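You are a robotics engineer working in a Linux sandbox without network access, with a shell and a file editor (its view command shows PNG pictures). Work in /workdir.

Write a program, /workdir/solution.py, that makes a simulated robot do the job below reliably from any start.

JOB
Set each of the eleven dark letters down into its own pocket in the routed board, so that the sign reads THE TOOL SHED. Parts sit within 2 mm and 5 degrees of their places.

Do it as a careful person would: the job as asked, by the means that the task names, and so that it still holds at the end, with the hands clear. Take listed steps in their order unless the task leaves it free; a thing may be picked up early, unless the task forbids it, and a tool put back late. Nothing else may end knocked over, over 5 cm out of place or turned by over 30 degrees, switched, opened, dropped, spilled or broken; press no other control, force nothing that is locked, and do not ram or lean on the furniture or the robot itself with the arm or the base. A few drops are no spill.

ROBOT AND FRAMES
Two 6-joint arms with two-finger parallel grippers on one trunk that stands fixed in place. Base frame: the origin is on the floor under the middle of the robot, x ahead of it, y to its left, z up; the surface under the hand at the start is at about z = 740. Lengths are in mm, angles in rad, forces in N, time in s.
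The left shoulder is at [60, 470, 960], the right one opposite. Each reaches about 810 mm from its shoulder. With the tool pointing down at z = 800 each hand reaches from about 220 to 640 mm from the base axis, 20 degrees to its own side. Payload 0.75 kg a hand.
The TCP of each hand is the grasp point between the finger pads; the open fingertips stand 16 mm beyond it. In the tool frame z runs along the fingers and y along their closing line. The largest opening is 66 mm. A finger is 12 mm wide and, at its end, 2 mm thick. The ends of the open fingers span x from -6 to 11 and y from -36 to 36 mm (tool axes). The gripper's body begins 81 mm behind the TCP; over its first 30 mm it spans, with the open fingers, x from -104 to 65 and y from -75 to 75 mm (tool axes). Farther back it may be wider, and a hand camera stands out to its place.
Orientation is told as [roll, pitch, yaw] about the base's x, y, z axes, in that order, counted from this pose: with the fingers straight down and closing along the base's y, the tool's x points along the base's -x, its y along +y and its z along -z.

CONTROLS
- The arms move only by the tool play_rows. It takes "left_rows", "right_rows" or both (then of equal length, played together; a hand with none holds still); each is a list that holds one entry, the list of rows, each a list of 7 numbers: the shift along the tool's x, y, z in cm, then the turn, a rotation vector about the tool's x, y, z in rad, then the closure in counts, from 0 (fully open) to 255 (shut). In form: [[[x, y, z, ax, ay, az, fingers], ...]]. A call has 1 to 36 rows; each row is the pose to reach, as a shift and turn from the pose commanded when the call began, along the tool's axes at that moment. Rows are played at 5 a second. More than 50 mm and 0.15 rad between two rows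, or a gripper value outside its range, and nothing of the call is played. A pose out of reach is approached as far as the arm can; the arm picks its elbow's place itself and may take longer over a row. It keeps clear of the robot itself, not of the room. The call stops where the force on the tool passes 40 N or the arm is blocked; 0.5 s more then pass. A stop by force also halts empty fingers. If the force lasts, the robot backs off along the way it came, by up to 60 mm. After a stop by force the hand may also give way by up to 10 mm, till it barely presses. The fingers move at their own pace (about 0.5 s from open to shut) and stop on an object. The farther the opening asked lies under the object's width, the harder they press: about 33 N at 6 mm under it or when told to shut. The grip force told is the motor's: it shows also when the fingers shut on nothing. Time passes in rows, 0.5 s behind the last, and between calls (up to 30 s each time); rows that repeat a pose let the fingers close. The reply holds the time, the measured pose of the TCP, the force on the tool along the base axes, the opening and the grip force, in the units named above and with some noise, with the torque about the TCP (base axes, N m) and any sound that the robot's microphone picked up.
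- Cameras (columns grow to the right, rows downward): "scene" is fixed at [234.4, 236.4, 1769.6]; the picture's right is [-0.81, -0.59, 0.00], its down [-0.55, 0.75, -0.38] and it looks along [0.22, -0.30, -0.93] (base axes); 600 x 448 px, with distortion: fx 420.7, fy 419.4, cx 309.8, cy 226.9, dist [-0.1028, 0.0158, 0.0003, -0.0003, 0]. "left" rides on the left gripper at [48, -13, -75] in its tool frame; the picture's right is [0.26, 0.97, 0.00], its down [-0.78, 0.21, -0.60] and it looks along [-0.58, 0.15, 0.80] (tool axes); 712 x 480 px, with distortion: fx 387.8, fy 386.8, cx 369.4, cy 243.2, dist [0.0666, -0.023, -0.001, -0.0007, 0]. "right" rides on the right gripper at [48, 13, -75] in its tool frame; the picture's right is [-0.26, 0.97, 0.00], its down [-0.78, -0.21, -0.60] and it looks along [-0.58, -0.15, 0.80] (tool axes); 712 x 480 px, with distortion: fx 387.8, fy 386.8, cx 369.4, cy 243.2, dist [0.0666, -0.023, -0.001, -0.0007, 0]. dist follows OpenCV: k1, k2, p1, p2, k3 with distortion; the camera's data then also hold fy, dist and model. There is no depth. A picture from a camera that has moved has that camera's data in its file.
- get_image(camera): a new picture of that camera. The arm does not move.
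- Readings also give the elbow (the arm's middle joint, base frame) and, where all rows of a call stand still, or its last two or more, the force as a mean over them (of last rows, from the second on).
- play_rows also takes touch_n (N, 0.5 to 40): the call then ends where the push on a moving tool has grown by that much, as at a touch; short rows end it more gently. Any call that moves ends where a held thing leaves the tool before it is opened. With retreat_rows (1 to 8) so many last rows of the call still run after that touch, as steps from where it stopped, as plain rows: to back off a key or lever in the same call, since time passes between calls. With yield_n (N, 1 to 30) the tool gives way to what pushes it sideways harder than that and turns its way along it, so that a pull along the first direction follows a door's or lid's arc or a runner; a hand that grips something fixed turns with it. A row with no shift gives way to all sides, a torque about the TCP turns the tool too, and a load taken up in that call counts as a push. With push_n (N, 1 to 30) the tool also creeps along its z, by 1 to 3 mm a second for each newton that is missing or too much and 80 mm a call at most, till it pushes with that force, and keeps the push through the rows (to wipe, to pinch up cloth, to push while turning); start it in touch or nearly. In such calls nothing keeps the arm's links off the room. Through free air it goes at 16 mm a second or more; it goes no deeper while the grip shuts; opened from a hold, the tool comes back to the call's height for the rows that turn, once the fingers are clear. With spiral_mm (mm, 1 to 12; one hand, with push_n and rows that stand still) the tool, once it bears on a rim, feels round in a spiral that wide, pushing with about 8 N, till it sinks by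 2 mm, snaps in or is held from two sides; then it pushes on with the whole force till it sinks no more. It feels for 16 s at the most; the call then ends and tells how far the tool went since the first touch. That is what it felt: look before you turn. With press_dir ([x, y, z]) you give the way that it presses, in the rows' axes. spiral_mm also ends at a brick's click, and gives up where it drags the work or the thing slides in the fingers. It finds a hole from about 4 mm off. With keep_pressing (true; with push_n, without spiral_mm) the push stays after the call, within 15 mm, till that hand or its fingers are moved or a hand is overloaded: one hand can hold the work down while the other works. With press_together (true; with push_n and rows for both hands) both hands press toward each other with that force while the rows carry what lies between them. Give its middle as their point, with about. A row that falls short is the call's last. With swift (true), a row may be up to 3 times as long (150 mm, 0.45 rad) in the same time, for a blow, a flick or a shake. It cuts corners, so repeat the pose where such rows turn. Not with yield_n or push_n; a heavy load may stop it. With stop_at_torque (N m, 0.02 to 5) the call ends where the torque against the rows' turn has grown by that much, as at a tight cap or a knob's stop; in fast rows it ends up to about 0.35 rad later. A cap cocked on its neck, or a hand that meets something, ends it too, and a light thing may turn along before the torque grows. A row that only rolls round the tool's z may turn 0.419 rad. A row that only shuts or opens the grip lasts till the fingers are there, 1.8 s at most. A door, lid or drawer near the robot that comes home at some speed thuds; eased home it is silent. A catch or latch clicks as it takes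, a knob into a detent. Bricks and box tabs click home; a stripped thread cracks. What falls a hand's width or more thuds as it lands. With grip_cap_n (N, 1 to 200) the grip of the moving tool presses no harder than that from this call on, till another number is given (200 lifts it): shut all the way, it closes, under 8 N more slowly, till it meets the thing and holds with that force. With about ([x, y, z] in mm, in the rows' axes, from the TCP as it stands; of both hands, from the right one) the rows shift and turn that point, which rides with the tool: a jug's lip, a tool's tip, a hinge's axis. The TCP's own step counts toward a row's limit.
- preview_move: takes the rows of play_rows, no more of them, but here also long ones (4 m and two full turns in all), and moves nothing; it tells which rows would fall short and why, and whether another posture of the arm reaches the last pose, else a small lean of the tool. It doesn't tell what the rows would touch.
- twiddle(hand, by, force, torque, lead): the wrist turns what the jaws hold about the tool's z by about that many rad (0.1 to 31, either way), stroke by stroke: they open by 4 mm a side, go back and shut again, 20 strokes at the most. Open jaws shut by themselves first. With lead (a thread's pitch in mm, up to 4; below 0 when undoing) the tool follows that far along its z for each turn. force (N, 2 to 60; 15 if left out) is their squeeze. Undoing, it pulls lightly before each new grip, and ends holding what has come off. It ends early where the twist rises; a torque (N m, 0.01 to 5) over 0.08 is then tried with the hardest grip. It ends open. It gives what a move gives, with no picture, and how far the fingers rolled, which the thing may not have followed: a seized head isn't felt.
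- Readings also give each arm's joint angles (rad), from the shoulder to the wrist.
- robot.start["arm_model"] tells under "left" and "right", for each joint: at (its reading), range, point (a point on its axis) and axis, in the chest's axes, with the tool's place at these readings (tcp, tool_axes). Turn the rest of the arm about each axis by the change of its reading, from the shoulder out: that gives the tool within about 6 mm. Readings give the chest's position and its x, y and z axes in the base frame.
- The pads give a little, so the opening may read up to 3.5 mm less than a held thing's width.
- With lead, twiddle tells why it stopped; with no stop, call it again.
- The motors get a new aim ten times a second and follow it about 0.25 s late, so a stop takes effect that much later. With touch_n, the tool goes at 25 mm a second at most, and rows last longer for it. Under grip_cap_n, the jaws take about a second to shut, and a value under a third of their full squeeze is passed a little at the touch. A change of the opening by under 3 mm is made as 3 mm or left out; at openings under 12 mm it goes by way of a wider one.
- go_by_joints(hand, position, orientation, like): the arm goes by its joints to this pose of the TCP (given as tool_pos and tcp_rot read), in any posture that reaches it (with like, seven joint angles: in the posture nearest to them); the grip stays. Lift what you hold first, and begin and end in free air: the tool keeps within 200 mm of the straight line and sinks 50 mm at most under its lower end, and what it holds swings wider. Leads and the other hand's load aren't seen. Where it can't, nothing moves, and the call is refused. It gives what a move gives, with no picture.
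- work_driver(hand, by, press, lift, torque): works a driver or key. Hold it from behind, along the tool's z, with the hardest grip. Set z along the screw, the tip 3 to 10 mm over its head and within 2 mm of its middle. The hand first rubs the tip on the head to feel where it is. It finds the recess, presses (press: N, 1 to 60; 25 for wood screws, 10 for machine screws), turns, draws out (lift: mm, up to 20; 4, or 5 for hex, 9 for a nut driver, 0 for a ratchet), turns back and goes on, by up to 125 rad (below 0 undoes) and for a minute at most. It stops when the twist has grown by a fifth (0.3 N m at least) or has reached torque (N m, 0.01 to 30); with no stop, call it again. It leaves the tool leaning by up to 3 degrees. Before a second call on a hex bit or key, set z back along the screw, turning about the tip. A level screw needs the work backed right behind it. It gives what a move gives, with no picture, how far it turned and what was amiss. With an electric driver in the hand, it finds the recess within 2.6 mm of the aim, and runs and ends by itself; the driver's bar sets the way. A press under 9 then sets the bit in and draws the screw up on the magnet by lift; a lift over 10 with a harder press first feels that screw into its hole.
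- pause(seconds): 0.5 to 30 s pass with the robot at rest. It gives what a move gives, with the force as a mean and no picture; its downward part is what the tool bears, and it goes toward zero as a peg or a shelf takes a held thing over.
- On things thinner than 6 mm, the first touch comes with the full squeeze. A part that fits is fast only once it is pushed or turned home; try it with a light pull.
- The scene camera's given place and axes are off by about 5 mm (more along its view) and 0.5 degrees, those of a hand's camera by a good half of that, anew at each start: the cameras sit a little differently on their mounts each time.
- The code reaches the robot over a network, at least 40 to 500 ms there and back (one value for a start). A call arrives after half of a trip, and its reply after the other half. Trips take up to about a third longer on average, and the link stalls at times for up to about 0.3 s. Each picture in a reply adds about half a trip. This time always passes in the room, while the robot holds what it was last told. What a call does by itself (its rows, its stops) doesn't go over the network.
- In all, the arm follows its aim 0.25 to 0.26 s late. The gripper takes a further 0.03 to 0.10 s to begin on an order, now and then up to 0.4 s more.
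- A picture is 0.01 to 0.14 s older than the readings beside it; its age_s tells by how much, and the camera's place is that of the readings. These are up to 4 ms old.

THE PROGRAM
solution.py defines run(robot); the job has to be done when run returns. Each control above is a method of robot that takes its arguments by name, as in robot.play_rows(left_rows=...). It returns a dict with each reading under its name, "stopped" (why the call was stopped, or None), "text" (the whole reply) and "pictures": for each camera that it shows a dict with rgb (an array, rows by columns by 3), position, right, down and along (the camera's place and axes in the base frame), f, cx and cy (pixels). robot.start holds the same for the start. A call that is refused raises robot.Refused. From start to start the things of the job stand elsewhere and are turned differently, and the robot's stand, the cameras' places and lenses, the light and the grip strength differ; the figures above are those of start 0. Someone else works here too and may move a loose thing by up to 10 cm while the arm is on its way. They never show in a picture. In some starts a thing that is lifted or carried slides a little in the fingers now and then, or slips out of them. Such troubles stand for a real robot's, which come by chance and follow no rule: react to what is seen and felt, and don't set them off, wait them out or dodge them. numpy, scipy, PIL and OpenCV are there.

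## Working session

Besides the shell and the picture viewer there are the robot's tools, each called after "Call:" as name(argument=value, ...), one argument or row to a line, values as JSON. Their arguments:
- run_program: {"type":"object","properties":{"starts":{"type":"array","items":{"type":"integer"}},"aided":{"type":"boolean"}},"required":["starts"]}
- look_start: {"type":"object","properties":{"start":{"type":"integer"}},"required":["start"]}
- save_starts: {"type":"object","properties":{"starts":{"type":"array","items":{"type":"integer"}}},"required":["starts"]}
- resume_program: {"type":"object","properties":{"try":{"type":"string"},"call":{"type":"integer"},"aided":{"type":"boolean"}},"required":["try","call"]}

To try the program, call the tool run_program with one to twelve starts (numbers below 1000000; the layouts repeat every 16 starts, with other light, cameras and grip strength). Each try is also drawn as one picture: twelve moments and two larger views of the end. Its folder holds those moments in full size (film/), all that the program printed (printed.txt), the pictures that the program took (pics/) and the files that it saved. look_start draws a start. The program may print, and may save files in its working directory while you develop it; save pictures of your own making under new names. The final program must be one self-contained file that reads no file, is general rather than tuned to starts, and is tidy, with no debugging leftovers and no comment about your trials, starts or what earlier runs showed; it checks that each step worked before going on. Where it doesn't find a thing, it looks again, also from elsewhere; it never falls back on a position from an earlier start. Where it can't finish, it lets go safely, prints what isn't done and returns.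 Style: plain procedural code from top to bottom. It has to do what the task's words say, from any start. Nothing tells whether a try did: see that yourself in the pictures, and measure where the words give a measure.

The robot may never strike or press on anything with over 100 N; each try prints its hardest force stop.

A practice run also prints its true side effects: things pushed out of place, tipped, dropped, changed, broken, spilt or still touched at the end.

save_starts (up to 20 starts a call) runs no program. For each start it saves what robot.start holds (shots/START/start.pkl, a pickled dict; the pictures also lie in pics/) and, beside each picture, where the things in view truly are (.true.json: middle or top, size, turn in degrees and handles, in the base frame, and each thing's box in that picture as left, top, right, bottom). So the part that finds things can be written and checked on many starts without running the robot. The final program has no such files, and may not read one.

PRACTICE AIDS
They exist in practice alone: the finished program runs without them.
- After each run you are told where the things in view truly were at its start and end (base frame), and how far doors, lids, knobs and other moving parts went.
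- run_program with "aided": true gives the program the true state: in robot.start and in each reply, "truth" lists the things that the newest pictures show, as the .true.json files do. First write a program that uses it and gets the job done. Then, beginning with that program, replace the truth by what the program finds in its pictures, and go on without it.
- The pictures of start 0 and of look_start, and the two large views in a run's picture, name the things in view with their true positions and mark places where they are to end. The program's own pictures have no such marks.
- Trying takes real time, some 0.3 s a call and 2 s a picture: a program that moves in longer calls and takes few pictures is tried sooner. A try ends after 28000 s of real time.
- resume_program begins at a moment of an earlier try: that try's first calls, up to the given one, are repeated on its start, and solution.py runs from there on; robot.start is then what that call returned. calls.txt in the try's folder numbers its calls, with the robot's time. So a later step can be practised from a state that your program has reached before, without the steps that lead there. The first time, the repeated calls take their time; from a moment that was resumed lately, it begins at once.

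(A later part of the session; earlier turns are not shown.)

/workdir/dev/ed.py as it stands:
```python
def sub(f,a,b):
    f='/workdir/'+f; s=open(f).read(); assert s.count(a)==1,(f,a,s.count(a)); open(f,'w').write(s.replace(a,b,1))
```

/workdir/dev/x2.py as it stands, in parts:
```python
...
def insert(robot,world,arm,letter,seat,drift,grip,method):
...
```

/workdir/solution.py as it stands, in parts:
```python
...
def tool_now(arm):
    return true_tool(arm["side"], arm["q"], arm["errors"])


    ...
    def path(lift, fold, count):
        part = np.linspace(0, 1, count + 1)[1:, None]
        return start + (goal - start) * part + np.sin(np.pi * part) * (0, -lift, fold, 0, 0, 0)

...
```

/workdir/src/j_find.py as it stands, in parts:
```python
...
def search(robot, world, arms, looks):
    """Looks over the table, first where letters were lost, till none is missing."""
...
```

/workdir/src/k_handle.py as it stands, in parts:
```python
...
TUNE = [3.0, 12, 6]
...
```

```bash
cd /workdir && cat src/h_plan.py src/i_travel.py
```

```text
# ---------------------------------------------------------------- planning grips

# Where a letter has two faces opposite each other: the closing line, its middle, and the width there.
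GRIPS = {
    "T": [("y", (0, 0), 46), ("x", (0, -5), 9)],
    "H": [("x", (0, 0), 32), ("y", (-11.5, 0), 46), ("y", (11.5, 0), 46)],
    "E": [("y", (-2, 0), 46), ("x", (0, 18.5), 32), ("x", (0, -18.5), 32)],
    "L": [("y", (-11.5, 0), 46), ("x", (-11.5, 5), 9)],
    "S": [("y", (0, 0), 46)],
    "O": [("x", (0, 0), 32), ("y", (0, 0), 46)],
    "D": [("x", (0, 0), 32), ("y", (-5, 0), 46)],
}
GRIP_HEIGHT = 11.0      # of the fingertips over a letter's underside
LEANS = np.radians(np.arange(-40, 57, 4))   # about the closing line; below zero the camera is on top
CARRY_Z = 808.0         # the fingertips travel at least this high
CARD_SIZE = (420.0, 193.0, 265.0)
BAY = (-590.0, 495.0)   # the hands stay between these y, or high over the things beyond the upper one
STAND = (178.0, 930.0)  # the robot's own stand reaches to this x and z


def box_points(low, high, spacing):
    """Points all over the faces of a box."""
    axes = [np.linspace(a, b, 2 + int((b - a) / spacing)) for a, b in zip(low, high)]
    grid = np.stack(np.meshgrid(*axes), -1).reshape(-1, 3)
    return grid[((grid == low) | (grid == high)).any(1)]


# The gripper's rail, its motor and the camera.
BODY_POINTS = np.vstack([box_points((-42, -76, -150), (40, 76, -81), 22), box_points((-104, -33, -150), (-42, 33, -81), 22),
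                         box_points((40, -28, -100), (66, 28, -80), 14), box_points((40, -26, -80), (58, 26, -67), 14)])
FINGER_POINTS = points_along(FINGER_HULLS[0][[0, 0, 1, 2]], FINGER_HULLS[0][[3, 4, 6, 5]], 5, -2.5)[0]


def grips_of(kind, skews):
    """The ways to hold a letter, each with the tool's pose in the letter's frame and the width there.

    A skew is a roll and a twist of the closing line against the faces, in degrees.
    """
    grips = []
    for (line, middle, width), yaw, lean, (roll, twist) in itertools.product(GRIPS[kind], (0, 180), LEANS, skews):
        yaw += 90 if line == "x" else 0
        R = about_z(np.radians(yaw + twist)) @ turn((np.radians(roll), 0, 0)) @ about_y(-lean) @ FINGERS_DOWN
        tip = np.array([*middle, GRIP_HEIGHT - THICK / 2 - abs(roll) * width / 130])
        grips.append({"tool": frame(tip - R @ TIP, R), "width": width, "name": (kind, middle, yaw),
                      "cost": 2 * (lean + 0.15) ** 2 + np.hypot(*middle) / 20 + 0.3 * (abs(roll) + abs(twist))
                      + 2 * (width < 10)})
    return grips


SQUARE_GRIPS = {kind: grips_of(kind, [(0, 0)]) for kind in GRIPS}
ALL_GRIPS = {kind: grips_of(kind, list(itertools.product((0, -9, 9), (0, -10, 10)))) for kind in GRIPS}


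def but(letters, letter):
    return [other for other in letters if other is not letter]


def loose_letters(world, kinds):
    return [letter for letter in world["letters"] if letter["kind"] in kinds and letter["pocket"] is None]


def filled_pockets(world):
    return [letter["pocket"] for letter in world["letters"] if letter["pocket"] is not None]


def distance_outside(outside):
    """From how far points lie outside each face of a solid, how far they are from it."""
    return np.linalg.norm(np.maximum(outside, 0), axis=1) + np.minimum(outside.max(1), 0)


def distance_to_box(points, pose, half):
    return distance_outside(np.abs(carry(inverse(pose), points)) - half)


def distance_to_card(world, points):
    """The card leans back from its front foot, which is the x axis of its frame."""
    x, y, z = carry(inverse(world["card"]), points).T
    slope = np.arctan2(CARD_SIZE[2], 0.68 * CARD_SIZE[1])
    return distance_outside(np.stack([np.abs(x) - CARD_SIZE[0] / 2, z * np.cos(slope) - y * np.sin(slope),
                                      z - CARD_SIZE[2]], 1))


def clearance(world, points, spared):
    """How far points keep from the table, the board, the card and the letters, but for the spared one."""
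    under_board = raised(world["board"], -THICK)
    nearest = min(points[:, 2].min() - TABLE_Z, distance_to_card(world, points).min() - 6,
                  distance_to_box(points, under_board, (190, 90, THICK)).min(),
                  distance_to_box(points, under_board, (206, 106, 8)).min())
    for letter in world["letters"]:
        if letter is not spared and np.linalg.norm(points - letter["pose"][:3, 3], axis=1).min() < nearest + 30:
            nearest = min(nearest, distance_to_box(points, letter["pose"], (16, 23, THICK / 2)).min())
    return nearest


def body_clearance(world, tool, spared):
    body = carry(tool, BODY_POINTS)
    beyond = np.maximum(BAY[1] - body[:, 1], body[:, 2] - TABLE_Z - 45)
    from_stand = (body[:, ::2] - STAND).max(1)
    return min(clearance(world, body, spared), beyond.min(), from_stand.min(), body[:, 1].min() - BAY[0])


def finger_clearance(world, tool, gap, spared):
    return clearance(world, carry(tool, np.vstack([on_finger(FINGER_POINTS, sign, gap) for sign in (-1, 1)])), spared)


def pose_cost(world, arm, tool, gap, spared):
    """How awkward it is to come down to a pose with the fingers so far open; infinite where it can't be done."""
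    if arm["out"] * tool[1, 3] < -200:
        return np.inf
    margin = min(reach_margin(arm, tool), reach_margin(arm, raised(tool, 45)))
    if margin < 0.03:
        return np.inf
    body_room = body_clearance(world, tool, spared)
    if body_room < 6:
        return np.inf
    finger_room = finger_clearance(world, tool, gap, spared)
    return 0.15 / margin + 15 / body_room + 1 / finger_room if finger_room > 0.3 else np.inf


def opening_for(world, letter, pose, grip):
    """The widest opening at which the fingers fit beside a letter."""
    for spare in (20, 13):
        if finger_clearance(world, pose @ grip["tool"], grip["width"] + spare, letter) > 2.5:
            return grip["width"] + spare
    return grip["width"] + 7


def pick_cost(world, arm, letter, pose, grip):
    cost = pose_cost(world, arm, pose @ grip["tool"], grip["width"] + 7, letter)
    if np.isfinite(cost):
        cost += (20 + grip["width"] - opening_for(world, letter, pose, grip)) / 10
    return cost


def grip_cost(world, arm, grip):
    return grip["cost"] + 1.5 * world["failures"].count((arm["side"], grip["name"]))


def seat_of(world, pocket):
    """The pose of a letter that sits in a pocket."""
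    _, x, y = POCKETS[pocket]
    return world["board"] @ frame((x, y, THICK / 2 - POCKET_DEPTH))


def seatings(world, arms, letter, pocket):
    """The moves that end with a letter in a pocket, the cheapest first."""
    moves = []
    for same in symmetries(letter["kind"])[:2 if letter["kind"] in HALF_TURN_ALIKE else 1]:
        seat = seat_of(world, pocket) @ same
        for arm in arms:
            for grip in SQUARE_GRIPS[letter["kind"]]:
                cost = pose_cost(world, arm, seat @ grip["tool"], grip["width"] + 6, letter) + grip_cost(world, arm, grip)
                if np.isfinite(cost):
                    moves.append({"letter": letter, "arm": arm, "grip": grip, "goal": seat, "pocket": pocket, "cost": cost})
    return sorted(moves, key=lambda move: move["cost"])


def pickings(world, arms, letter):
    """The moves that begin with picking a letter up where it lies, the cheapest first."""
    moves = [{"letter": letter, "arm": arm, "grip": grip, "pocket": None,
              "cost": pick_cost(world, arm, letter, letter["pose"], grip) + grip_cost(world, arm, grip)}
             for arm in arms for grip in ALL_GRIPS[letter["kind"]]]
    return sorted((move for move in moves if np.isfinite(move["cost"])), key=lambda move: move["cost"])


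def cheapest(world, moves, pose, limit):
    """The best of some moves whose other end is at a pose on the table; None if none is under the limit."""
    best = None
    for move in moves:
        if move["cost"] + 0.5 > limit:
            break
        cost = move["cost"] + pick_cost(world, move["arm"], move["letter"], pose, move["grip"])
        if cost < limit:
            best, limit = dict(move, cost=cost), cost
    return best


def free_rests(world, letter):
    """Poses on free places of the table, where a letter can be put down for a new grip."""
    places = [(x, -160) for x in (0, -70, 70, -140, 140)] + [(x, y) for x in (-270, 270) for y in (-130, -30)]
    poses = [world["board"] @ flat(x, y, -THICK / 2, yaw) for x, y in places for yaw in np.radians(np.arange(0, 360, 30))]
    others = [other["pose"][:2, 3] for other in but(world["letters"], letter)]
    return [pose for pose in poses if all(np.linalg.norm(pose[:2, 3] - other) > 75 for other in others)]


def next_move(world, arms, letters, pocket):
    """The move that takes one of some letters into a pocket, or to a place from which it can go there."""
    best, limit = None, 40.0
    endings = [seatings(world, arms, letter, pocket) for letter in letters]
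    for letter, ending in zip(letters, endings):
        move = cheapest(world, ending, letter["pose"], limit)
        if move:
            best, limit = move, move["cost"]
    for letter, ending in zip(letters, endings):
        if ending and limit > ending[0]["cost"] + 5:
            beginning = pickings(world, arms, letter)
            for rest in free_rests(world, letter) if beginning else []:
                second = cheapest(world, ending, rest, limit - 1 - beginning[0]["cost"])
                first = second and cheapest(world, beginning, rest, limit - 1 - second["cost"])
                if first:
                    best, limit = dict(first, goal=rest), first["cost"] + second["cost"] + 1
    return best


def clearing_move(world, arms, letters, pocket):
    """A move that takes a neighbour away from one of some letters that can't be picked up for it, or None."""
    for letter in letters:
        for other in but(loose_letters(world, OUTLINES), letter):
            if np.linalg.norm(other["pose"][:3, 3] - letter["pose"][:3, 3]) < 160:
                if next_move(dict(world, letters=but(world["letters"], other)), arms, [letter], pocket):
                    beginning = pickings(world, arms, other)
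                    moves = [(cheapest(world, beginning, rest, 40), rest) for rest in free_rests(world, None)]
                    moves = [dict(move, goal=rest) for move, rest in moves if move]
                    if moves:
                        return min(moves, key=lambda move: move["cost"])
    return None


# ---------------------------------------------------------------- getting about

def room_for(world, arm, q):
    """How far the hand, with anything in it, keeps from the things on the table."""
    tool = true_tool(arm["side"], q, arm["errors"])
    load = carry(tool, box_points((-30, -36, 0), (30, 36, 36), 36))
    return min(body_clearance(world, tool, arm["held"]), clearance(world, load, arm["held"]))


def swing_path(world, arm, start, goal):
    """Joint angles from one posture to another, drawn up and in on the way as far as needed."""
    def path(lift, fold, count):
        part = np.linspace(0, 1, count + 1)[1:, None]
        return start + (goal - start) * part + np.sin(np.pi * part) * (0, -lift, fold, 0, 0, 0)

    wanted = min(30, room_for(world, arm, start) - 2, room_for(world, arm, goal) - 2)
    best = None
    for lift, fold in ((0, 0), (0.1, 0.08), (0.2, 0.3), (0.3, 0.3), (0.45, 0.7), (0.7, 0.9)):
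        room = min(room_for(world, arm, q) for q in path(lift, fold, 14))
        if best is None or room > best[0]:
            best = (room, lift, fold)
        if room >= wanted:
            break
    poses = [tool_of(arm["side"], q) for q in [start, *path(*best[1:], 14)]]
    steps = np.array([step_between(a, b) for a, b in zip(poses, poses[1:])])
    rows = 14 * max(np.linalg.norm(steps[:, :3], axis=1).max() / 36, np.linalg.norm(steps[:, 3:], axis=1).max() / 0.13)
    return list(path(*best[1:], 1 + int(rows)))


def aloft(tool):
    return raised(tool, max(0.0, CARRY_Z - carry(tool, TIP)[2]))


def travel(robot, world, arm, goal):
    """Goes straight up, across, and straight down to a goal; tells whether nothing stopped the arm."""
    if arm["astray"] or np.abs(arm["bias"]).max() > 0.015:
        go_straight(robot, arm, aloft(tool_now(arm)), 10)
        with contextlib.suppress(robot.Refused):
            go_by_joints(robot, arm, arm["q"] - sag(arm["q"]))
    now = tool_now(arm)
    if np.linalg.norm(step_between(now, goal) * (1, 1, 0, 50, 50, 50)) < 12 and goal[2, 3] > now[2, 3]:
        path = straight_path(arm, now, raised(now, goal[2, 3] - now[2, 3]), 8) + [joints_for(arm, goal)]
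    else:
        path = straight_path(arm, now, aloft(now), 15)
        path += swing_path(world, arm, path[-1], joints_for(arm, aloft(goal)))
        path += straight_path(arm, aloft(goal), goal, 12)
    return not follow(robot, arm, path + path[-1:])


def hand_pose(x, y, z, yaw, lean):
    """A pose of the tool with its yaw and its lean about the closing line in degrees."""
    return frame((x, y, z), about_z(np.radians(yaw)) @ about_y(-np.radians(lean)) @ FINGERS_DOWN)


def park_pose(arm):
    return hand_pose(290, arm["out"] * 330, 1010, 0, 0)


def park(robot, world, arm):
    if np.linalg.norm(step_between(tool_now(arm), park_pose(arm))[:3]) > 40:
        travel(robot, world, arm, park_pose(arm))


def make_way(robot, world, arms, arm):
    """Parks the other arm."""
    for other in arms:
        if other is not arm:
            park(robot, world, other)


# ---------------------------------------------------------------- calibrating against the board

def board_mask(world, view, arm):
    """The pixels in which neither the fingers nor a loose letter hide the board."""
    covered = np.zeros_like(view["free"])
    for letter in loose_letters(world, OUTLINES):
        pose = tool_now(arm) @ letter["hold"] if letter is arm["held"] else letter["pose"]
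        if letter is arm["held"] or pose[2, 3] > TABLE_Z + THICK:
            covered |= grown(silhouette(view, letter["kind"], pose), int(2 + 1.5 * pixels_per_mm(view, pose[:3, 3])))
    return view["free"] & (1 - covered)


def sign_edges(world, view):
    """The board's edges, with the top of each seated letter for its pocket, where a view shows them against bare wood.

    The view is given in the board's frame.
    """
    parts, covered = [BOARD_EDGES], np.zeros_like(view["free"])
    for pocket in filled_pockets(world):
        kind, x, y = POCKETS[pocket]
        points, ways, _ = points_along(*sides_of(OUTLINES[kind]), 3.5, 1.2)
        parts.append((at_height(points + (x, y), THICK - POCKET_DEPTH), at_height(ways, 0)))
        covered |= silhouette(view, kind, frame((x, y, THICK / 2 - POCKET_DEPTH)))
    points, ways = (np.vstack(part) for part in zip(*parts))
    pixels, normals, _ = edge_geometry(view, points, ways, 0)
    shown = within(1 - grown(covered, 4), pixels + 7 * normals * (points[:, 2:] > 0))
    return points[shown], ways[shown]


def sight_board(world, view, doubt):
    """Puts a view in its true place by the board in it, which may be so many mm from where it is expected.

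    Returns how many edge points bear that out, 0 if the board wasn't found.
    """
    board = world["board"]
    if doubt > 5:
        board = search_board(view, board, doubt, np.radians(np.arange(-8, 9, 2)))[0]
    edges = sign_edges(world, dict(view, pose=inverse(board) @ view["pose"]))
    board, share, count = fit_board(view, board, edges, springs(10, 3) if doubt > 5 else springs(2, 0.7))
    if share < 0.6 or count < (80 if doubt > 5 else 40):
        return 0
    view["pose"] = world["board"] @ inverse(board) @ view["pose"]
    return count


def learn_from(arm, view, count):
    learn_errors(arm, arm["q"], view["pose"] @ inverse(arm["mount"]), 0.25 * max(1, 500 / count))


def calibrate(robot, world, arm):
    """Finds the camera's place on the hand and the arm's errors; tells whether that worked."""
    out, (x, y) = arm["out"], world["board"][:2, 3]
    for shift in (0, -25, 25):
        travel(robot, world, arm, hand_pose(x - 55 + shift, y + out * 70, 820, 0, -10))
        views, gaps = [], []
        for gap in (32, FULL_GAP):
            set_gap(robot, arm, gap)
            views.append(look(robot, arm))
            gaps.append(arm["gap"])
        arm["mount"], share = fit_mount(views, gaps, arm["mount"])
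        if share > 0.6:
            break
    else:
        return False
    for ahead, aside, z, yaw, lean in ((-55, 70, 830, 0, -10), (-20, 40, 855, 85, -28), (-70, 110, 880, 20, -22),
                                       (-90, 150, 920, -45, -5), (-50, 70, 845, -55, 22), (-10, 150, 870, -100, 10),
                                       (30, 90, 860, -150, -28)):
        tool = hand_pose(x + ahead, y + out * aside, z, out * yaw, lean)
        if reach_margin(arm, tool) > 0 and travel(robot, world, arm, tool):
            view = look(robot, arm)
            count = sight_board(world, view, 70 if len(arm["sightings"]) < 3 else 16)
            if count:
                learn_from(arm, view, count)
    return len(arm["sightings"]) >= 4
```

```bash
cd /workdir && cat src/j_find.py; 
```

```text
# ---------------------------------------------------------------- finding the board and the card

def locate_board(view, cell):
    everywhere = np.radians(np.arange(0, 360, 3))
    board = search_board(view, flat(480, 0, TABLE_Z + THICK, 0), 260, everywhere, cell)[0]
    return search_board(view, board, 10, np.radians(np.arange(-3, 3.1, 0.5)))


def locate_card(board, view):
    """The card's foot is a long step from table to white behind the board. Returns its frame and a score."""
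    u, v = np.meshgrid(np.arange(-450, 451, 3.0), np.arange(96, 340, 3.0))
    best, card = -1.0, None
    for angle in np.radians(np.arange(-20, 21)):
        pose = raised(board, -THICK) @ flat(0, 0, 0, angle)
        pixels = project(view, carry(pose, np.stack([u, v, 0 * u], -1)))
        blue, seen = np.log(sample(view["rgb"][..., 2], pixels) + 5), within(view["free"], pixels)
        step = np.clip(blue[4:] - blue[:-4], 0, 0.7) / 0.7 * seen[4:] * seen[:-4]
        _, score, _, (i, j) = cv2.minMaxLoc(cv2.blur(step, (int(CARD_SIZE[0] / 3) | 1, 3), borderType=cv2.BORDER_CONSTANT))
        if score > best:
            best, card = score, pose @ frame((u[0, i], v[j + 2, 0], 0))
    return card, best


def find_board_and_card(robot, world, arms):
    """Looks from the scene camera, with the arms now here and now there, and at need from the hands."""
    views, board_score, card_score = [], 0.42, 0.5
    for x, y, by_hand in ((290, 330, False), (190, 210, False), (250, 470, False), (420, 220, True), (360, 170, True)):
        for arm in arms:
            follow(robot, arm, [joints_for(arm, hand_pose(x, arm["out"] * y, 1010, 0, 0))] * 2)
        if by_hand:
            views += [look(robot, arm) for arm in arms]
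        else:
            picture = robot.get_image(camera="scene")["pictures"]["scene"]
            views.append(make_view(picture, camera_pose(picture)))
        for view in views[-2:] if by_hand else views[-1:]:
            board, score = locate_board(view, 4)
            if by_hand and fit_board(view, board, BOARD_EDGES, springs(10, 3))[1] < 0.6:
                continue
            if score > board_score:
                world["board"], board_score = board, score
            if score > 0.42:
                card, score = locate_card(board, view)
                if score > card_score:
                    world["card_by_board"], card_score = inverse(board) @ card, score
        if board_score > (0.65 if len(views) < 3 else 0.42) and card_score > 0.9:
            break
    if "board" in world and "card_by_board" in world:
        world["card"] = world["board"] @ world.pop("card_by_board")
    return "card" in world


# ---------------------------------------------------------------- finding the letters

SPOTS = at_height(np.stack(np.meshgrid(np.arange(240, 861, 25), np.arange(-540, 511, 25)), -1).reshape(-1, 2), TABLE_Z + 9)


def over_board(world, points, margin):
    return (np.abs(carry(inverse(world["board"]), points)[..., :2]) < np.array([190, 90]) + margin).all(-1)


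def paint_on_board(world, view, mask, loops, z):
    pixels = [project(view, carry(world["board"], at_height(np.array(loop), z))) for loop in loops]
    if min(part.min() for part in pixels) > -5000:
        cv2.fillPoly(mask, [np.rint(np.clip(part, -5000, 5000)).astype(np.int32) for part in pixels], 1)


def letter_map(world, arm, view):
    """How letter-like each pixel is; 0 where the fingers or the board's dark fittings are."""
    ground = at_height(SPOTS[:, :2], TABLE_Z)
    ground = ground[~over_board(world, ground, 30) & (distance_to_card(world, ground) > 20)]
    pixels = project(view, np.vstack([ground + (x, y, 0) for x in (-8, 0, 8) for y in (-8, 0, 8)]))
    x, y = np.rint(pixels[within(view["free"], pixels)]).astype(int).T
    if len(x) > 150 or (arm["table_hue"] is None and len(x)):
        arm["table_hue"] = np.median(hues(view)[y, x], 0)
    fittings = np.zeros_like(view["free"])
    for loop, z in [(loop, 0) for loop in DIAMONDS] + [(loop, z) for loop in BRACKETS for z in (-THICK, -10)]:
        paint_on_board(world, view, fittings, [loop], z)
    if arm["table_hue"] is None:
        return np.zeros(fittings.shape, np.float32)
    return letter_likeness(view, arm["table_hue"]) * (1 - fittings)


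def dark_spots(world, view, likeness):
    """The middles of letter-sized patches that look like a letter, the clearest first."""
    x, y = np.meshgrid(np.arange(200, 900, 3.0), np.arange(-570, 550, 3.0))
    points = np.stack([x, y, np.full(x.shape, TABLE_Z + THICK / 2)], -1)
    points[over_board(world, points, 0), 2] += THICK
    pixels = project(view, points)
    near = np.linalg.norm(points - view["pose"][:3, 3], axis=-1) < 480
    clear = distance_to_card(world, points.reshape(-1, 3)).reshape(x.shape) > 3
    plan = np.clip(sample(likeness, pixels), 0, 1) * (within(view["free"], pixels) & near & clear)
    too_large = cv2.morphologyEx((plan > 0.3).astype(np.uint8), cv2.MORPH_OPEN, np.ones((23, 23), np.uint8))
    patches = cv2.GaussianBlur(plan * (1 - grown(too_large, 4)), (0, 0), 4)
    peaks = (patches >= cv2.dilate(patches, np.ones((15, 15), np.uint8))) & (patches > 0.2)
    return points[peaks][np.argsort(-patches[peaks])][:12]


def forget(world, letter):
    world["letters"] = but(world["letters"], letter)
    world["lost_at"].append(letter["pose"][:3, 3])


def recheck(world, view, likeness, letter):
    """Brings what is known of a letter up to date with a view; forgets a letter that has gone."""
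    pose = letter["pose"]
    if within(view["free"], project(view, carry(pose, MODELS[letter["kind"]]["points"]))).mean() < 0.75:
        return
    likeness = likeness * (1 - grown(silhouettes(view, but(world["letters"], letter)), 1))
    fit = judge_letter(view, likeness, letter["kind"], pose, RESTING)
    if fit["seen"] < 0.7 or fit["scale"] < 0.9:
        return
    if fit["fill"] < 0 or (fit["score"] < 0.6 and fit["scale"] > 0.8 * letter["scale"]):
        forget(world, letter)
    elif fit["scale"] > 0.8 * letter["scale"]:
        if fit["scale"] > 1.25 * letter["scale"] and tilt_of(pose) < 0.05:
            other = identify(view, likeness, pose[:3, 3], pose[2, 3] - THICK / 2, FACE_UP, 10)
            if other and other["score"] > fit["score"] + 0.03:
                fit = other
        letter.update(kind=fit["kind"], pose=fit["pose"], scale=max(fit["scale"], letter["scale"]))


def observe(world, arm, view):
    """Updates the known letters from a view. Returns the dark spots that it couldn't explain."""
    likeness, puzzles = letter_map(world, arm, view), []
    for letter in but(loose_letters(world, OUTLINES), arm["held"]):
        recheck(world, view, likeness, letter)
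    likeness = likeness * (1 - grown(silhouettes(view, world["letters"]), 3))
    for spot in dark_spots(world, view, likeness):
        if any(np.linalg.norm(letter["pose"][:2, 3] - spot[:2]) < 22 for letter in world["letters"]):
            continue
        fit = identify(view, likeness, spot, spot[2] - THICK / 2, FACE_UP, 18)
        if fit and fit["score"] > 0.75 and fit["seen"] > 0.75 and fit["scale"] > 0.95:
            world["letters"].append({"kind": fit["kind"], "pose": fit["pose"], "scale": fit["scale"], "pocket": None})
            likeness = likeness * (1 - grown(silhouette(view, fit["kind"], fit["pose"]), 2))
        else:
            puzzles.append(spot)
    return puzzles


def plan_viewpoints(robot, world, arm):
    """Lists poses from which the arm can look over the table, each with how well it shows each spot."""
    view = look(robot, arm)
    free = finger_mask(view, arm["mount"], FULL_GAP, 12)
    around = SPOTS[:, None] + np.array([(24, 0, 0), (-24, 0, 0), (0, 24, 0), (0, -24, 0), (0, 0, 9)])
    for x, y, z, yaw, lean in itertools.product(range(300, 661, 60), range(-60, 421, 60), (880, 945),
                                                (30, 0, -40, -80), (-28, -12, 10)):
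        tool = hand_pose(x, arm["out"] * y, z, arm["out"] * yaw, lean)
        if reach_margin(arm, tool) > 0.12 and room_for(world, arm, joints_for(arm, tool)) > 35:
            view["pose"] = tool @ arm["mount"]
            rays = SPOTS - view["pose"][:3, 3]
            scale = view["focal"][0] / np.maximum(rays @ view["pose"][:3, 2], 20)
            quality = np.clip((scale - 0.9) / 0.7, 0, 1) * np.clip((-unit(rays)[:, 2] - 0.5) / 0.25, 0, 1)
            arm["viewpoints"].append((tool, quality * within(free, project(view, around)).all(1)))


def viewpoints(arms):
    return [(arm, tool, quality) for arm in arms for tool, quality in arm["viewpoints"]]


def effort(arm, tool):
    return 900 + np.linalg.norm(tool[:3, 3] - tool_now(arm)[:3, 3])


def visit(robot, world, arms, arm, tool):
    make_way(robot, world, arms, arm)
    arm["closure"] = 0
    travel(robot, world, arm, tool)


def nearness(point, spread):
    return np.exp(-0.5 * (np.linalg.norm(SPOTS[:, :2] - point[:2], axis=1) / spread) ** 2)


def count_of(world, kind):
    return sum(letter["kind"] == kind for letter in world["letters"])


def missing_kinds(world):
    return [kind for kind in OUTLINES if count_of(world, kind) < sum(pocket[0] == kind for pocket in POCKETS)]


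def search(robot, world, arms, looks):
    """Looks over the table, first where letters were lost, till none is missing."""
    interest = 0.03 * (1 - 0.9 * over_board(world, SPOTS, 0)) + sum(nearness(place, 70) for place in world["lost_at"])
    interest = interest * (distance_to_card(world, SPOTS) > 15)
    options, puzzled, keenest = viewpoints(arms), np.zeros(len(SPOTS)), interest.max()
    for _ in range(looks):
        if not missing_kinds(world):
            break
        gains = [quality @ interest / effort(arm, tool) for arm, tool, quality in options]
        arm, tool, quality = options.pop(int(np.argmax(gains)))
        visit(robot, world, arms, arm, tool)
        interest = interest * (1 - 0.9 * quality)
        for spot in observe(world, arm, look(robot, arm)):
            interest = interest + 8 * keenest * nearness(spot, 18) * 0.3 ** puzzled
            puzzled = puzzled + nearness(spot, 30)
    world["lost_at"] = []
```

```bash
cd /workdir && cat src/k_handle.py src/z_main.py
```

```text
# ---------------------------------------------------------------- holding a letter

STEADY, FRESH, SLIDING = springs(0.3, 0.3), springs(1.5, 1), springs((5, 0.5, 5), (1, 8, 1))


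def holding(world, arm):
    """Whether the fingers still have their letter; if not, it counts as lost where the hand is."""
    if arm["held"] and arm["gap"] < 4:
        arm["held"]["pose"] = tool_now(arm)
        forget(world, arm["held"])
        arm["held"] = None
    return arm["held"] is not None


def pinched(tool, pose, grip):
    """A letter's pose in the tool's frame, once the pads have centred and squared it."""
    hold = inverse(tool) @ pose
    asked = hold @ grip["tool"]
    middle = carry(asked, TIP)
    return frame(middle * (1, 0, 1), turn(np.cross(asked[:3, 1], (0, 1, 0)))) @ frame(-middle) @ hold


def fit_hold(world, arm, view, stiffness):
    """Finds how the held letter sits in the fingers, where it may have slid; tells whether it was seen."""
    letter, from_tool = arm["held"], dict(view, pose=arm["mount"])
    kind, hold = letter["kind"], letter["hold"]
    clutter = silhouettes(view, but(world["letters"], letter))
    for pocket, x, y in POCKETS:
        paint_on_board(world, view, clutter, [np.array(loop) + (x, y) for loop in OUTLINES[pocket]], 0)

    def fit(guess, reaches, stiffness, handicap):
        outside = grown(1 - silhouette(from_tool, kind, guess), 1)
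        pose, share, count = fit_letter(from_tool, kind, guess, reaches, stiffness,
                                        view["free"] & (1 - (grown(clutter, 4) & outside)))
        return share - handicap, pose

    fits = [fit(hold, (4, 3, 2, 2) if stiffness is STEADY else (7, 5, 3, 2, 2), stiffness, 0),
            fit(hold, (12, 9, 7, 5, 3, 2, 2), SLIDING, 0.06)]
    if max(score for score, _ in fits) < 0.55:
        for x, z, swing in itertools.product((-5, 0, 5), (-4, 1, 6), (-0.4, -0.2, 0, 0.2, 0.4)):
            guess = frame(TIP + (x, 0, z), about_y(swing)) @ frame(-TIP) @ hold
            fits.append(fit(guess, (12, 9, 6, 4, 3, 2, 2), SLIDING, 0.1))
    score, hold = max(fits, key=lambda fit: fit[0])
    if score > 0.3:
        letter["hold"] = hold
    letter["pose"] = tool_now(arm) @ letter["hold"]
    return score > 0.3


def pick_up(robot, world, move):
    """Looks at a letter from close by, grips it and lifts it; tells whether the hand now has it."""
    arm, letter, grip = move["arm"], move["letter"], move["grip"]
    kind, expected = letter["kind"], letter["pose"]
    arm["closure"] = closure_for(opening_for(world, letter, expected, grip))
    if not travel(robot, world, arm, raised(expected @ grip["tool"], 28)):
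        return False
    view = look(robot, arm)
    observe(world, arm, view)
    for letter in loose_letters(world, kind):
        if (np.array(misfit(kind, letter["pose"], expected)) < (15, 0.25)).all():
            break
    else:
        return False
    mask = view["free"] & (1 - silhouettes(view, but(world["letters"], letter)))
    pose, share, _ = fit_letter(view, kind, nearest_alike(kind, letter["pose"], expected), (7, 5, 3, 2, 2),
                                springs((5, 5, 0.8), (0.3, 0.3, 5)), mask)
    if share < 0.35:
        forget(world, letter)
        return False
    letter["pose"], tool = pose, pose @ grip["tool"]
    if body_clearance(world, tool, letter) < 2 or finger_clearance(world, tool, arm["gap"], letter) < -1:
        return False
    if not go_straight(robot, arm, tool, 8):
        settle(robot, arm, tool, np.array([1.5, 1.5, 1.2, 0.03, 0.03, 0.03]), 5)
    if np.linalg.norm(step_between(tool_now(arm), tool)[:3]) < 4:
        opening = arm["gap"]
        set_gap(robot, arm, 0)
        if abs(arm["gap"] - grip["width"]) < 4.5:
            letter["hold"], arm["held"] = pinched(tool_now(arm), pose, grip), letter
            go_straight(robot, arm, aloft(tool), 10)
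            return holding(world, arm)
        set_gap(robot, arm, opening)
    go_straight(robot, arm, raised(tool_now(arm), 30), 8)
    return False


def let_go(robot, world, arm, spare):
    """Eases the arm's push, opens by so many mm and draws the fingers up."""
    letter = arm["held"]
    letter["pose"], letter["scale"] = tool_now(arm) @ letter["hold"], 1.0
    play(robot, arm, [arm["q"] - sag(arm["q"]) + arm["bias"]])
    set_gap(robot, arm, arm["gap"] + 1 + spare)
    arm["held"] = None
    go_straight(robot, arm, raised(tool_now(arm), 30), 6)


def rest_for(world, arm, wish):
    """A free place on the table that the held letter can be taken to, as like a wished one as may be."""
    letter = arm["held"]

    def cost(rest):
        return (pose_cost(world, arm, rest @ inverse(letter["hold"]), arm["gap"] + 10, letter)
                + np.linalg.norm(step_between(rest, wish) / (50, 50, 50, 0.2, 0.2, 0.2)))
    return min(free_rests(world, letter), key=cost)


def set_down(robot, world, arm, wish):
    """Puts the held letter on a free place of the table."""
    letter = arm["held"]
    for _ in range(3):
        rest = rest_for(world, arm, wish)
        travel(robot, world, arm, raised(rest, 30) @ inverse(letter["hold"]))
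        if not holding(world, arm):
            return
        view = look(robot, arm)
        fit_hold(world, arm, view, FRESH)
        observe(world, arm, view)
        if all(np.linalg.norm(other["pose"][:2, 3] - rest[:2, 3]) > 65 for other in but(world["letters"], letter)):
            break
    tool = rest @ inverse(letter["hold"])
    if not go_straight(robot, arm, raised(tool, 2), 7):
        settle(robot, arm, raised(tool, 2), np.array([5, 5, 1.5, 0.05, 0.05, 0.2]), 2)
        bias = arm["bias"]
        go_straight(robot, arm, raised(tool_now(arm), -4), 2)
        arm["bias"] = bias
    if holding(world, arm):
        let_go(robot, world, arm, 14)
        letter["pose"] = flat(*letter["pose"][:2, 3], rest[2, 3], yaw_of(letter["pose"]))


# ---------------------------------------------------------------- setting a letter into its pocket

def look_over_board(robot, world, arm):
    """A view that is placed by the board in it, and how far the arm is off its calibration there."""
    view = look(robot, arm)
    of_board = dict(view, free=board_mask(world, view, arm))
    count = sight_board(world, of_board, 0) or sight_board(world, of_board, 16)
    if not count:
        return view, None
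    learn_from(arm, of_board, count)
    view["pose"] = of_board["pose"]
    return view, view["pose"] @ inverse(tool_now(arm) @ arm["mount"])


def steering(arm, hold):
    """How the shoulder's lift and the wrist's joints turn to shift the held letter and to change its yaw."""
    here = tool_now(arm) @ hold
    slopes = np.array([step_between(here, true_tool(arm["side"], arm["q"] + nudge, arm["errors"]) @ hold)
                       for nudge in np.eye(6) * 1e-4]).T / 1e-4
    joints, ways, steer = [1, 3, 4, 5], [0, 1, 2, 5], np.zeros((6, 6))
    steer[np.ix_(joints, ways)] = np.linalg.inv(slopes[np.ix_(ways, joints)])
    return steer, -slopes[2, 1]


TUNE = [3.0, 12, 6]


def feel_for_pocket(robot, world, arm, seat, drift):
    """Lowers the held letter onto its pocket and circles it there till it sinks; tells whether it did.

    The shoulder presses, and the wrist steers, as it has the least friction. The circles shrink, which leaves
    its joints in the middle of their friction.
    """
    hold = arm["held"]["hold"]

    def offset():
        return step_between(seat, drift @ tool_now(arm) @ hold)

    for _ in range(3):
        if go_straight(robot, arm, inverse(drift) @ raised(seat, POCKET_DEPTH + 3) @ inverse(hold), 4):
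            return False
        if (np.abs(offset()[:3] - (0, 0, POCKET_DEPTH + 3)) < 2.5).all():
            break
    steer, lever = steering(arm, hold)
    aim, height = arm["q"] - sag(arm["q"]) + arm["bias"], offset()[2]
    for stroke in range(7):
        if height > POCKET_DEPTH + 8 or not holding(world, arm):
            return False
        change, q = steer @ ((0, 0, min(height, POCKET_DEPTH), 0, 0, 0) - offset()), arm["q"]
        aim[3:] += change[3:] * (0.5 if height < 3 else 1)
        aim[1] = (q + change - sag(q) + friction(q) + arm["bias"])[1] + TUNE[2] / lever
        radii = np.linspace(2, 0, 5) if height < 2.2 else np.append(np.linspace(TUNE[0] + 0.5 * stroke, 0.8, TUNE[1]), 0)
        circles = [radius * np.array([np.cos(k + 2 * stroke), np.sin(k + 2 * stroke), 0, 0, 0, 0.004 * np.sin(1.7 * k)])
                   for k, radius in enumerate(radii)]
        if play(robot, arm, [aim + steer @ circle * (0, 0, 0, 1, 1, 1) for circle in circles]):
            return False
        before, height = height, offset()[2]
        if height < 0.5 or (before - height < 0.6 and height < (2.2 if stroke < 4 else 3.5)):
            return holding(world, arm)
    return False


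def seat_share(world, view, letter):
    """How much of a letter's top a view shows where it is when down in its pocket; None if too little is in sight."""
    kind, seat = letter["kind"], letter["pose"]
    scale = pixels_per_mm(view, seat[:3, 3])
    neighbours = silhouettes(view, but(world["letters"], letter)) & (1 - silhouette(view, kind, seat))
    _, share, count = fit_letter(view, kind, seat, [max(2, round(scale * mm)) for mm in (1, 0.6, 0.5)],
                                 springs((0.3, 0.3, 0.15), (0.15, 0.15, 0.6)), view["free"] & (1 - grown(neighbours, 1)), 8)
    return share if scale > 1.2 and count > 0.6 * np.sum(MODELS[kind]["points"][:, 2] > 8) else None


def slant_of(camera, letter):
    return np.arccos(unit(camera[:3, 3] - letter["pose"][:3, 3])[2])


def inspect(robot, world, arms, letters):
    """Looks from aslant whether letters are down in their pockets; one that three views deny counts as lost."""
    options, letters, denials = viewpoints(arms), list(letters), []

    def gain(arm, tool, quality):
        shown = sum(quality[nearness(letter["pose"][:3, 3], 50).argmax()]
                    * np.clip(slant_of(tool @ arm["mount"], letter) / 0.15 - 2.4, 0, 1) for letter in letters)
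        return shown / effort(arm, tool)

    while letters and options:
        arm, tool, _ = max(options, key=lambda option: gain(*option))
        options = [option for option in options if np.linalg.norm(option[1][:3, 3] - tool[:3, 3]) > 70]
        visit(robot, world, arms, arm, tool)
        view, drift = look_over_board(robot, world, arm)
        for letter in letters if drift is not None else []:
            share = seat_share(world, view, letter) if slant_of(view["pose"], letter) > 0.33 else None
            if share is not None and share > 0.62:
                letters = but(letters, letter)
            elif share is not None:
                denials.append(letter["pocket"])
            if denials.count(letter["pocket"]) == 3:
                letters = but(letters, letter)
                forget(world, letter)


def set_into_pocket(robot, world, arms, move):
    """Sets the held letter into a pocket and checks it there; else puts it back on the table."""
    arm, seat = move["arm"], move["goal"]
    letter = arm["held"]
    seen = fit_hold(world, arm, look(robot, arm), FRESH)
    for _ in range(3):
        tool = seat @ inverse(letter["hold"])
        if not seen or reach_margin(arm, tool) < 0 or body_clearance(world, tool, letter) < 4:
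            break
        travel(robot, world, arm, raised(tool, POCKET_DEPTH + 18))
        if not holding(world, arm):
            return
        view, drift = look_over_board(robot, world, arm)
        seen = fit_hold(world, arm, view, STEADY)
        if seen and feel_for_pocket(robot, world, arm, seat, np.eye(4) if drift is None else drift):
            let_go(robot, world, arm, 7)
            letter.update(pose=seat, pocket=move["pocket"])
            if (seat_share(world, look_over_board(robot, world, arm)[0], letter) or 0) < 0.55:
                inspect(robot, world, arms, [letter])
            return
        if not holding(world, arm):
            return
    set_down(robot, world, arm, letter["pose"])
# ---------------------------------------------------------------- the job

def open_pockets(world):
    return [pocket for pocket in range(len(POCKETS)) if pocket not in filled_pockets(world)]


def fill_pocket(robot, world, arms, pocket):
    kind = POCKETS[pocket][0]
    for _ in range(7):
        if world["lost_at"]:
            search(robot, world, arms, 16)
        letters = loose_letters(world, kind)
        move = next_move(world, arms, letters, pocket) or clearing_move(world, arms, letters, pocket)
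        if move is None:
            return
        arm = move["arm"]
        make_way(robot, world, arms, arm)
        if pick_up(robot, world, move):
            if move["pocket"] is None:
                set_down(robot, world, arm, move["goal"])
                continue
            set_into_pocket(robot, world, arms, move)
            if pocket not in open_pockets(world):
                return
        world["failures"].append((arm["side"], move["grip"]["name"]))


def make_sign(robot, world, arms):
    for arm in arms:
        go_by_joints(robot, arm, joints_for(arm, park_pose(arm)))
    if not find_board_and_card(robot, world, arms):
        print("The board and the card behind it were not found.")
        return
    for arm in arms:
        make_way(robot, world, arms, arm)
        if not calibrate(robot, world, arm):
            print(f"The {arm['side']} hand's camera could not be placed by the board.")
            return
        plan_viewpoints(robot, world, arm)
    for _ in range(3):
        search(robot, world, arms, 24)
        for pocket in open_pockets(world):
            fill_pocket(robot, world, arms, pocket)
        inspect(robot, world, arms, [letter for letter in world["letters"] if letter["pocket"] is not None])
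        if not open_pockets(world):
            return


def run(robot):
    arms = [new_arm(robot.start, side) for side in ("right", "left")]
    world = {"letters": [], "failures": [], "lost_at": []}
    try:
        make_sign(robot, world, arms)
    except robot.Refused as refusal:
        print("The robot refused a move:", refusal)
    for arm in arms if "card" in world else []:
        if holding(world, arm):
            set_down(robot, world, arm, tool_now(arm) @ arm["held"]["hold"])
        park(robot, world, arm)
    for pocket in open_pockets(world):
        print(f"Not done: the {POCKETS[pocket][0]} in pocket {pocket + 1} of {len(POCKETS)}.")
```

```bash
cd /workdir && cat > dev/v1.py <<'E'
import re,sys,glob,collections
S=collections.defaultdict(list)
for d in sorted(glob.glob('runs/%s*'%sys.argv[1])):
    v=None
    for l in open(d+'/printed.txt'):
        m=re.search(r'\[(\d+) (\d+)s\] VAR (\d) (\w)',l)
        if m: v=int(m[3]); t0=int(m[2]); k=m[4]
        m=re.search(r'\[(\d+) (\d+)s\]\s+(sank|NO SINK) (\d+)',l)
        if m and v is not None: S[v].append((int(m[4]),m[3]=='sank',int(m[2])-t0,k))
for v in sorted(S):
    a=S[v]; print(v,len(a),'calls mean %.2f'%(sum(x[0] for x in a)/len(a)),'time %.1f'%(sum(x[2] for x in a)/len(a)),'fails',sum(not x[1] for x in a),sorted(collections.Counter(x[0] for x in a).items()))
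E
python3 dev/v1.py 019; grep -n -B14 -A10 STOPPED runs/019_start17/printed.txt | cut -c1-260; grep -n -B10 -A6 STOPPED runs/019_start18/printed.txt | cut -c1-260
```

```text
0 33 calls mean 3.15 time 7.7 fails 0 [(2, 12), (3, 14), (4, 2), (5, 1), (6, 3), (7, 1)]
1 33 calls mean 3.30 time 9.8 fails 1 [(2, 11), (3, 10), (4, 8), (5, 2), (6, 1), (9, 1)]
2 33 calls mean 4.15 time 12.3 fails 0 [(3, 15), (4, 7), (5, 6), (6, 3), (7, 1), (9, 1)]
3 33 calls mean 2.91 time 8.5 fails 0 [(2, 14), (3, 10), (4, 7), (5, 2)]
63-[164 288s] VAR 2 E
64-[169 297s]   sank 5 3.2,-2.1,15.3 0.3,1.1,5.5 0.6,-1.4,13.4 0.3,0.7,2.1 0.4,0.8,1.9 rot [0.16 0.6  0.02]
65-[173 301s]   sits E 0.65 slant 10 TRUE e d[0. 0. 0.] y-90.0 t0
66-[173 301s] == pocket 3 T 1 ('right', '(540.7 -277.6 749.0 y-84 t0.0)', ((0, 0), 0), 46, 'lean 36', 'cost 4.6', 'direct') 0.1s
67-[176 309s]   observe right (542.8 -288.1 793.8 y96 t144.1) 0.4s +T(505.2 -213.4 748.9 y-87 t0.1) s2.8 TRUE t d[-0.2  0.4  0.1] y-88.0 t0; GONE T(540.7 -277.6 749.0 y-84 t0.0) puzzles []
68-[176 309s]   PICK FAILED gap 66.0 grip 0.0
69-[176 309s] == pocket 3 T 1 ('right', '(505.2 -213.4 748.9 y-87 t0.1)', ((0, 0), 180), 46, 'lean 36', 'cost 4.9', 'direct') 0.0s
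70-[178 316s]   observe right (504.1 -220.7 792.1 y-87 t144.0) 0.4s  puzzles []
71-[180 320s]   pinch off [-0.24  0.62 -1.19] [ 0.3   0.13 -0.19]
72-[181 322s]   picked gap 45.2 grip 22.0
73-[182 322s]   hold ['0.80/84', '0.80/84']  [-0.48 -0.17  1.1 ] [-0.4  -0.81 -0.07] TRUE t d[-0.2 -1.   0.5] y-88.0 t0
74-[184 325s]   hold ['0.77/85', '0.78/85']  [ 0.01 -0.04  0.05] [ 0.07 -0.08  0.05] TRUE t d[-0.3 -0.6  0.9] y-90.0 t1
75-[184 325s] VAR 0 T
76-[186 330s]   sank 2 1.0,0.4,10.5 -0.3,-0.0,-0.4 rot [ 0.11  0.31 -0.03]
77:[187 331s] STOPPED play_rows stopped in row 6 (right hand): the force on the tool passed its limit at 40 N (the readings are from after the stop); the commanded pose is now the measured one
78-[188 333s]   RESYNC right [-0.26 13.55 -4.9  -2.42  6.9   0.67]
79-[192 336s]   hold ['0.30/86', '0.79/90']  [-0.88  0.01  0.81] [ 1.05 -9.92 -0.45] TRUE t d[-0.8 -1.5  0.5] y-90.0 t10
80-[192 336s] VAR 1 T
81-[201 370s]   NO SINK 9 0.4,0.1,12.7 -0.7,-0.7,10.6 -0.3,0.8,3.8 0.5,-2.7,4.2 -1.9,2.3,7.1 -1.3,-0.2,6.0 1.3,-0.4,6.9 0.1,0.6,7.6 -0.3,0.5,5.7 rot [ 1.7  -1.48 -0.17]
82-[203 372s]   RESYNC right [  1.65  20.   -13.84 -10.    13.32  11.95]
83-[207 376s]   hold ['0.39/75', '0.84/81']  [-0.15 -0.32 -0.59] [0.26 7.05 0.75] TRUE t d[-1.  -2.2  1.2] y-90.0 t7
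84-[207 376s] VAR 2 T
85-[216 404s]   sank 9 -1.0,-0.6,4.6 -0.4,-0.3,7.0 -0.8,0.6,4.7 -0.0,-0.0,5.2 0.1,-0.1,4.7 -0.2,0.8,2.6 -0.3,0.7,1.5 -0.3,0.8,0.6 -0.4,0.6,-0.5 rot [-0.09 -0.06 -0.22]
86-[220 409s]   hold ['0.74/87', '0.79/88']  [-0.29  0.01  0.04] [ 0.02 -0.51 -0.04] TRUE t d[-0.9 -3.   0.8] y-90.0 t1
87-[220 409s] VAR 3 T
49-[140 293s]   observe left (577.2 274.8 798.5 y-97 t155.8) 0.1s  puzzles []
50-[142 298s]   pinch off [-0.67  0.82 -1.55] [-0.14  0.    0.33]
51-[143 300s]   picked gap 45.0 grip 33.1
52-[144 300s]   hold ['0.70/165', '0.70/165']  [-0.11  0.26  1.14] [ 0.42  0.55 -0.04] TRUE e d[ 0.5 -0.1  0.2] y-97.0 t1
53-[146 303s]   hold ['0.66/110', '0.68/109']  [ 0.01  0.   -0.05] [-0.   -0.19 -0.04] TRUE e d[-0.7  0.5 -0.4] y-90.0 t0
54-[146 303s] VAR 3 E
55-[149 312s]   sank 3 0.8,-1.0,8.9 -0.3,0.3,0.6 -0.0,-0.0,0.4 rot [-0.    0.48  0.09]
56-[153 318s]   hold ['0.71/121', '0.72/103']  [ 0.16  0.06 -0.09] [0.04 0.12 0.12] TRUE e d[-0.3  0.7  0.2] y-90.0 t2
57-[153 318s] VAR 0 E
58-[156 325s]   sank 3 -0.6,0.3,9.5 -0.2,0.6,0.8 -0.1,0.6,0.9 rot [-0.24  0.48 -0.02]
59:[157 328s] STOPPED play_rows stopped in row 6 (left hand): the force on the tool passed its limit at 40 N (the readings are from after the stop); the commanded pose is now the measured one
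60-[158 330s]   RESYNC left [ 1.47  9.25 -0.79  0.92  3.86 -2.31]
61-[162 334s]   hold ['0.59/116', '0.67/121']  [ 0.99 -0.2  -0.06] [0.33 6.12 0.51] TRUE e d[-0.4  0.6 -0.8] y-90.0 t7
62-[162 334s] VAR 1 E
63-[166 343s]   sank 4 1.2,-0.1,11.9 1.1,-0.3,11.8 -1.0,-0.7,9.3 -0.2,0.3,0.2 rot [ 0.17  0.23 -0.01]
64-[170 349s]   hold ['0.62/87', '0.75/90']  [ 0.21 -0.42 -1.25] [ 2.57 -0.65  0.41] TRUE e d[-1.1  0.1 -1.1] y-90.0 t1
65-[170 349s] VAR 2 E
```

```bash
cd /workdir && cat dev/ed.py dev/summ.sh dev/build.sh && python3 - <<'E'
import sys; sys.path.insert(0,'dev')
from ed import sub
sub('src/k_handle.py','''TUNE = [3.0, 12, 6]


''','')
sub('src/k_handle.py','+ TUNE[2] / lever','+ PRESS / lever')
sub('src/k_handle.py','np.linspace(TUNE[0] + 0.5 * stroke, 0.8, TUNE[1])','np.linspace(3.5 + 0.5 * stroke, 0.8, 13)')
sub('src/k_handle.py','''# ---------------------------------------------------------------- setting a letter into its pocket
''','''# ---------------------------------------------------------------- setting a letter into its pocket

PRESS = 7.0             # the arm is aimed this far under what the letter bears on, which makes about 5 N

''')
sub('src/k_handle.py','''        return share - handicap, pose
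''','''        rise = tool_now(arm)[2, :3] @ (pose - hold)[:3, 3]
        return share - handicap - 0.03 * max(0, rise - 1.5), pose
''')
E
dev/build.sh dev/trace.py; python3 -c "import ast;ast.parse(open('solution.py').read())"
```

```text
def sub(f,a,b):
    f='/workdir/'+f; s=open(f).read(); assert s.count(a)==1,(f,a,s.count(a)); open(f,'w').write(s.replace(a,b,1))
#!/bin/bash
# summ.sh RUNPREFIX: the odd lines of traced runs
for d in /workdir/runs/$1*; do echo "#### $(basename $d) $(grep 'end cpu' $d/printed.txt)"; grep -E "FAILED|NO SINK|DROPPED|STOPPED|REFUSED|SOUND|UNSEEN|MULTI|SITS\?|RESYNC|GONE|KIND|Not done|CLEARING|Traceback|Error|not found|could not|lost [1-9]|None [0-9]|drift" $d/printed.txt | sed -E 's/ +/ /g; s/puzzles.*//; s/observe (left|right) \([^)]*\) [0-9.]*s/obs/' | cut -c1-${2:-150}; done
#!/bin/bash
# build.sh [extra files]: concatenates the sources into solution.py
cd /workdir
cat src/[a-z]_*.py "$@" > solution.py
python3 -m py_compile solution.py && wc -l solution.py
1774 solution.py
```

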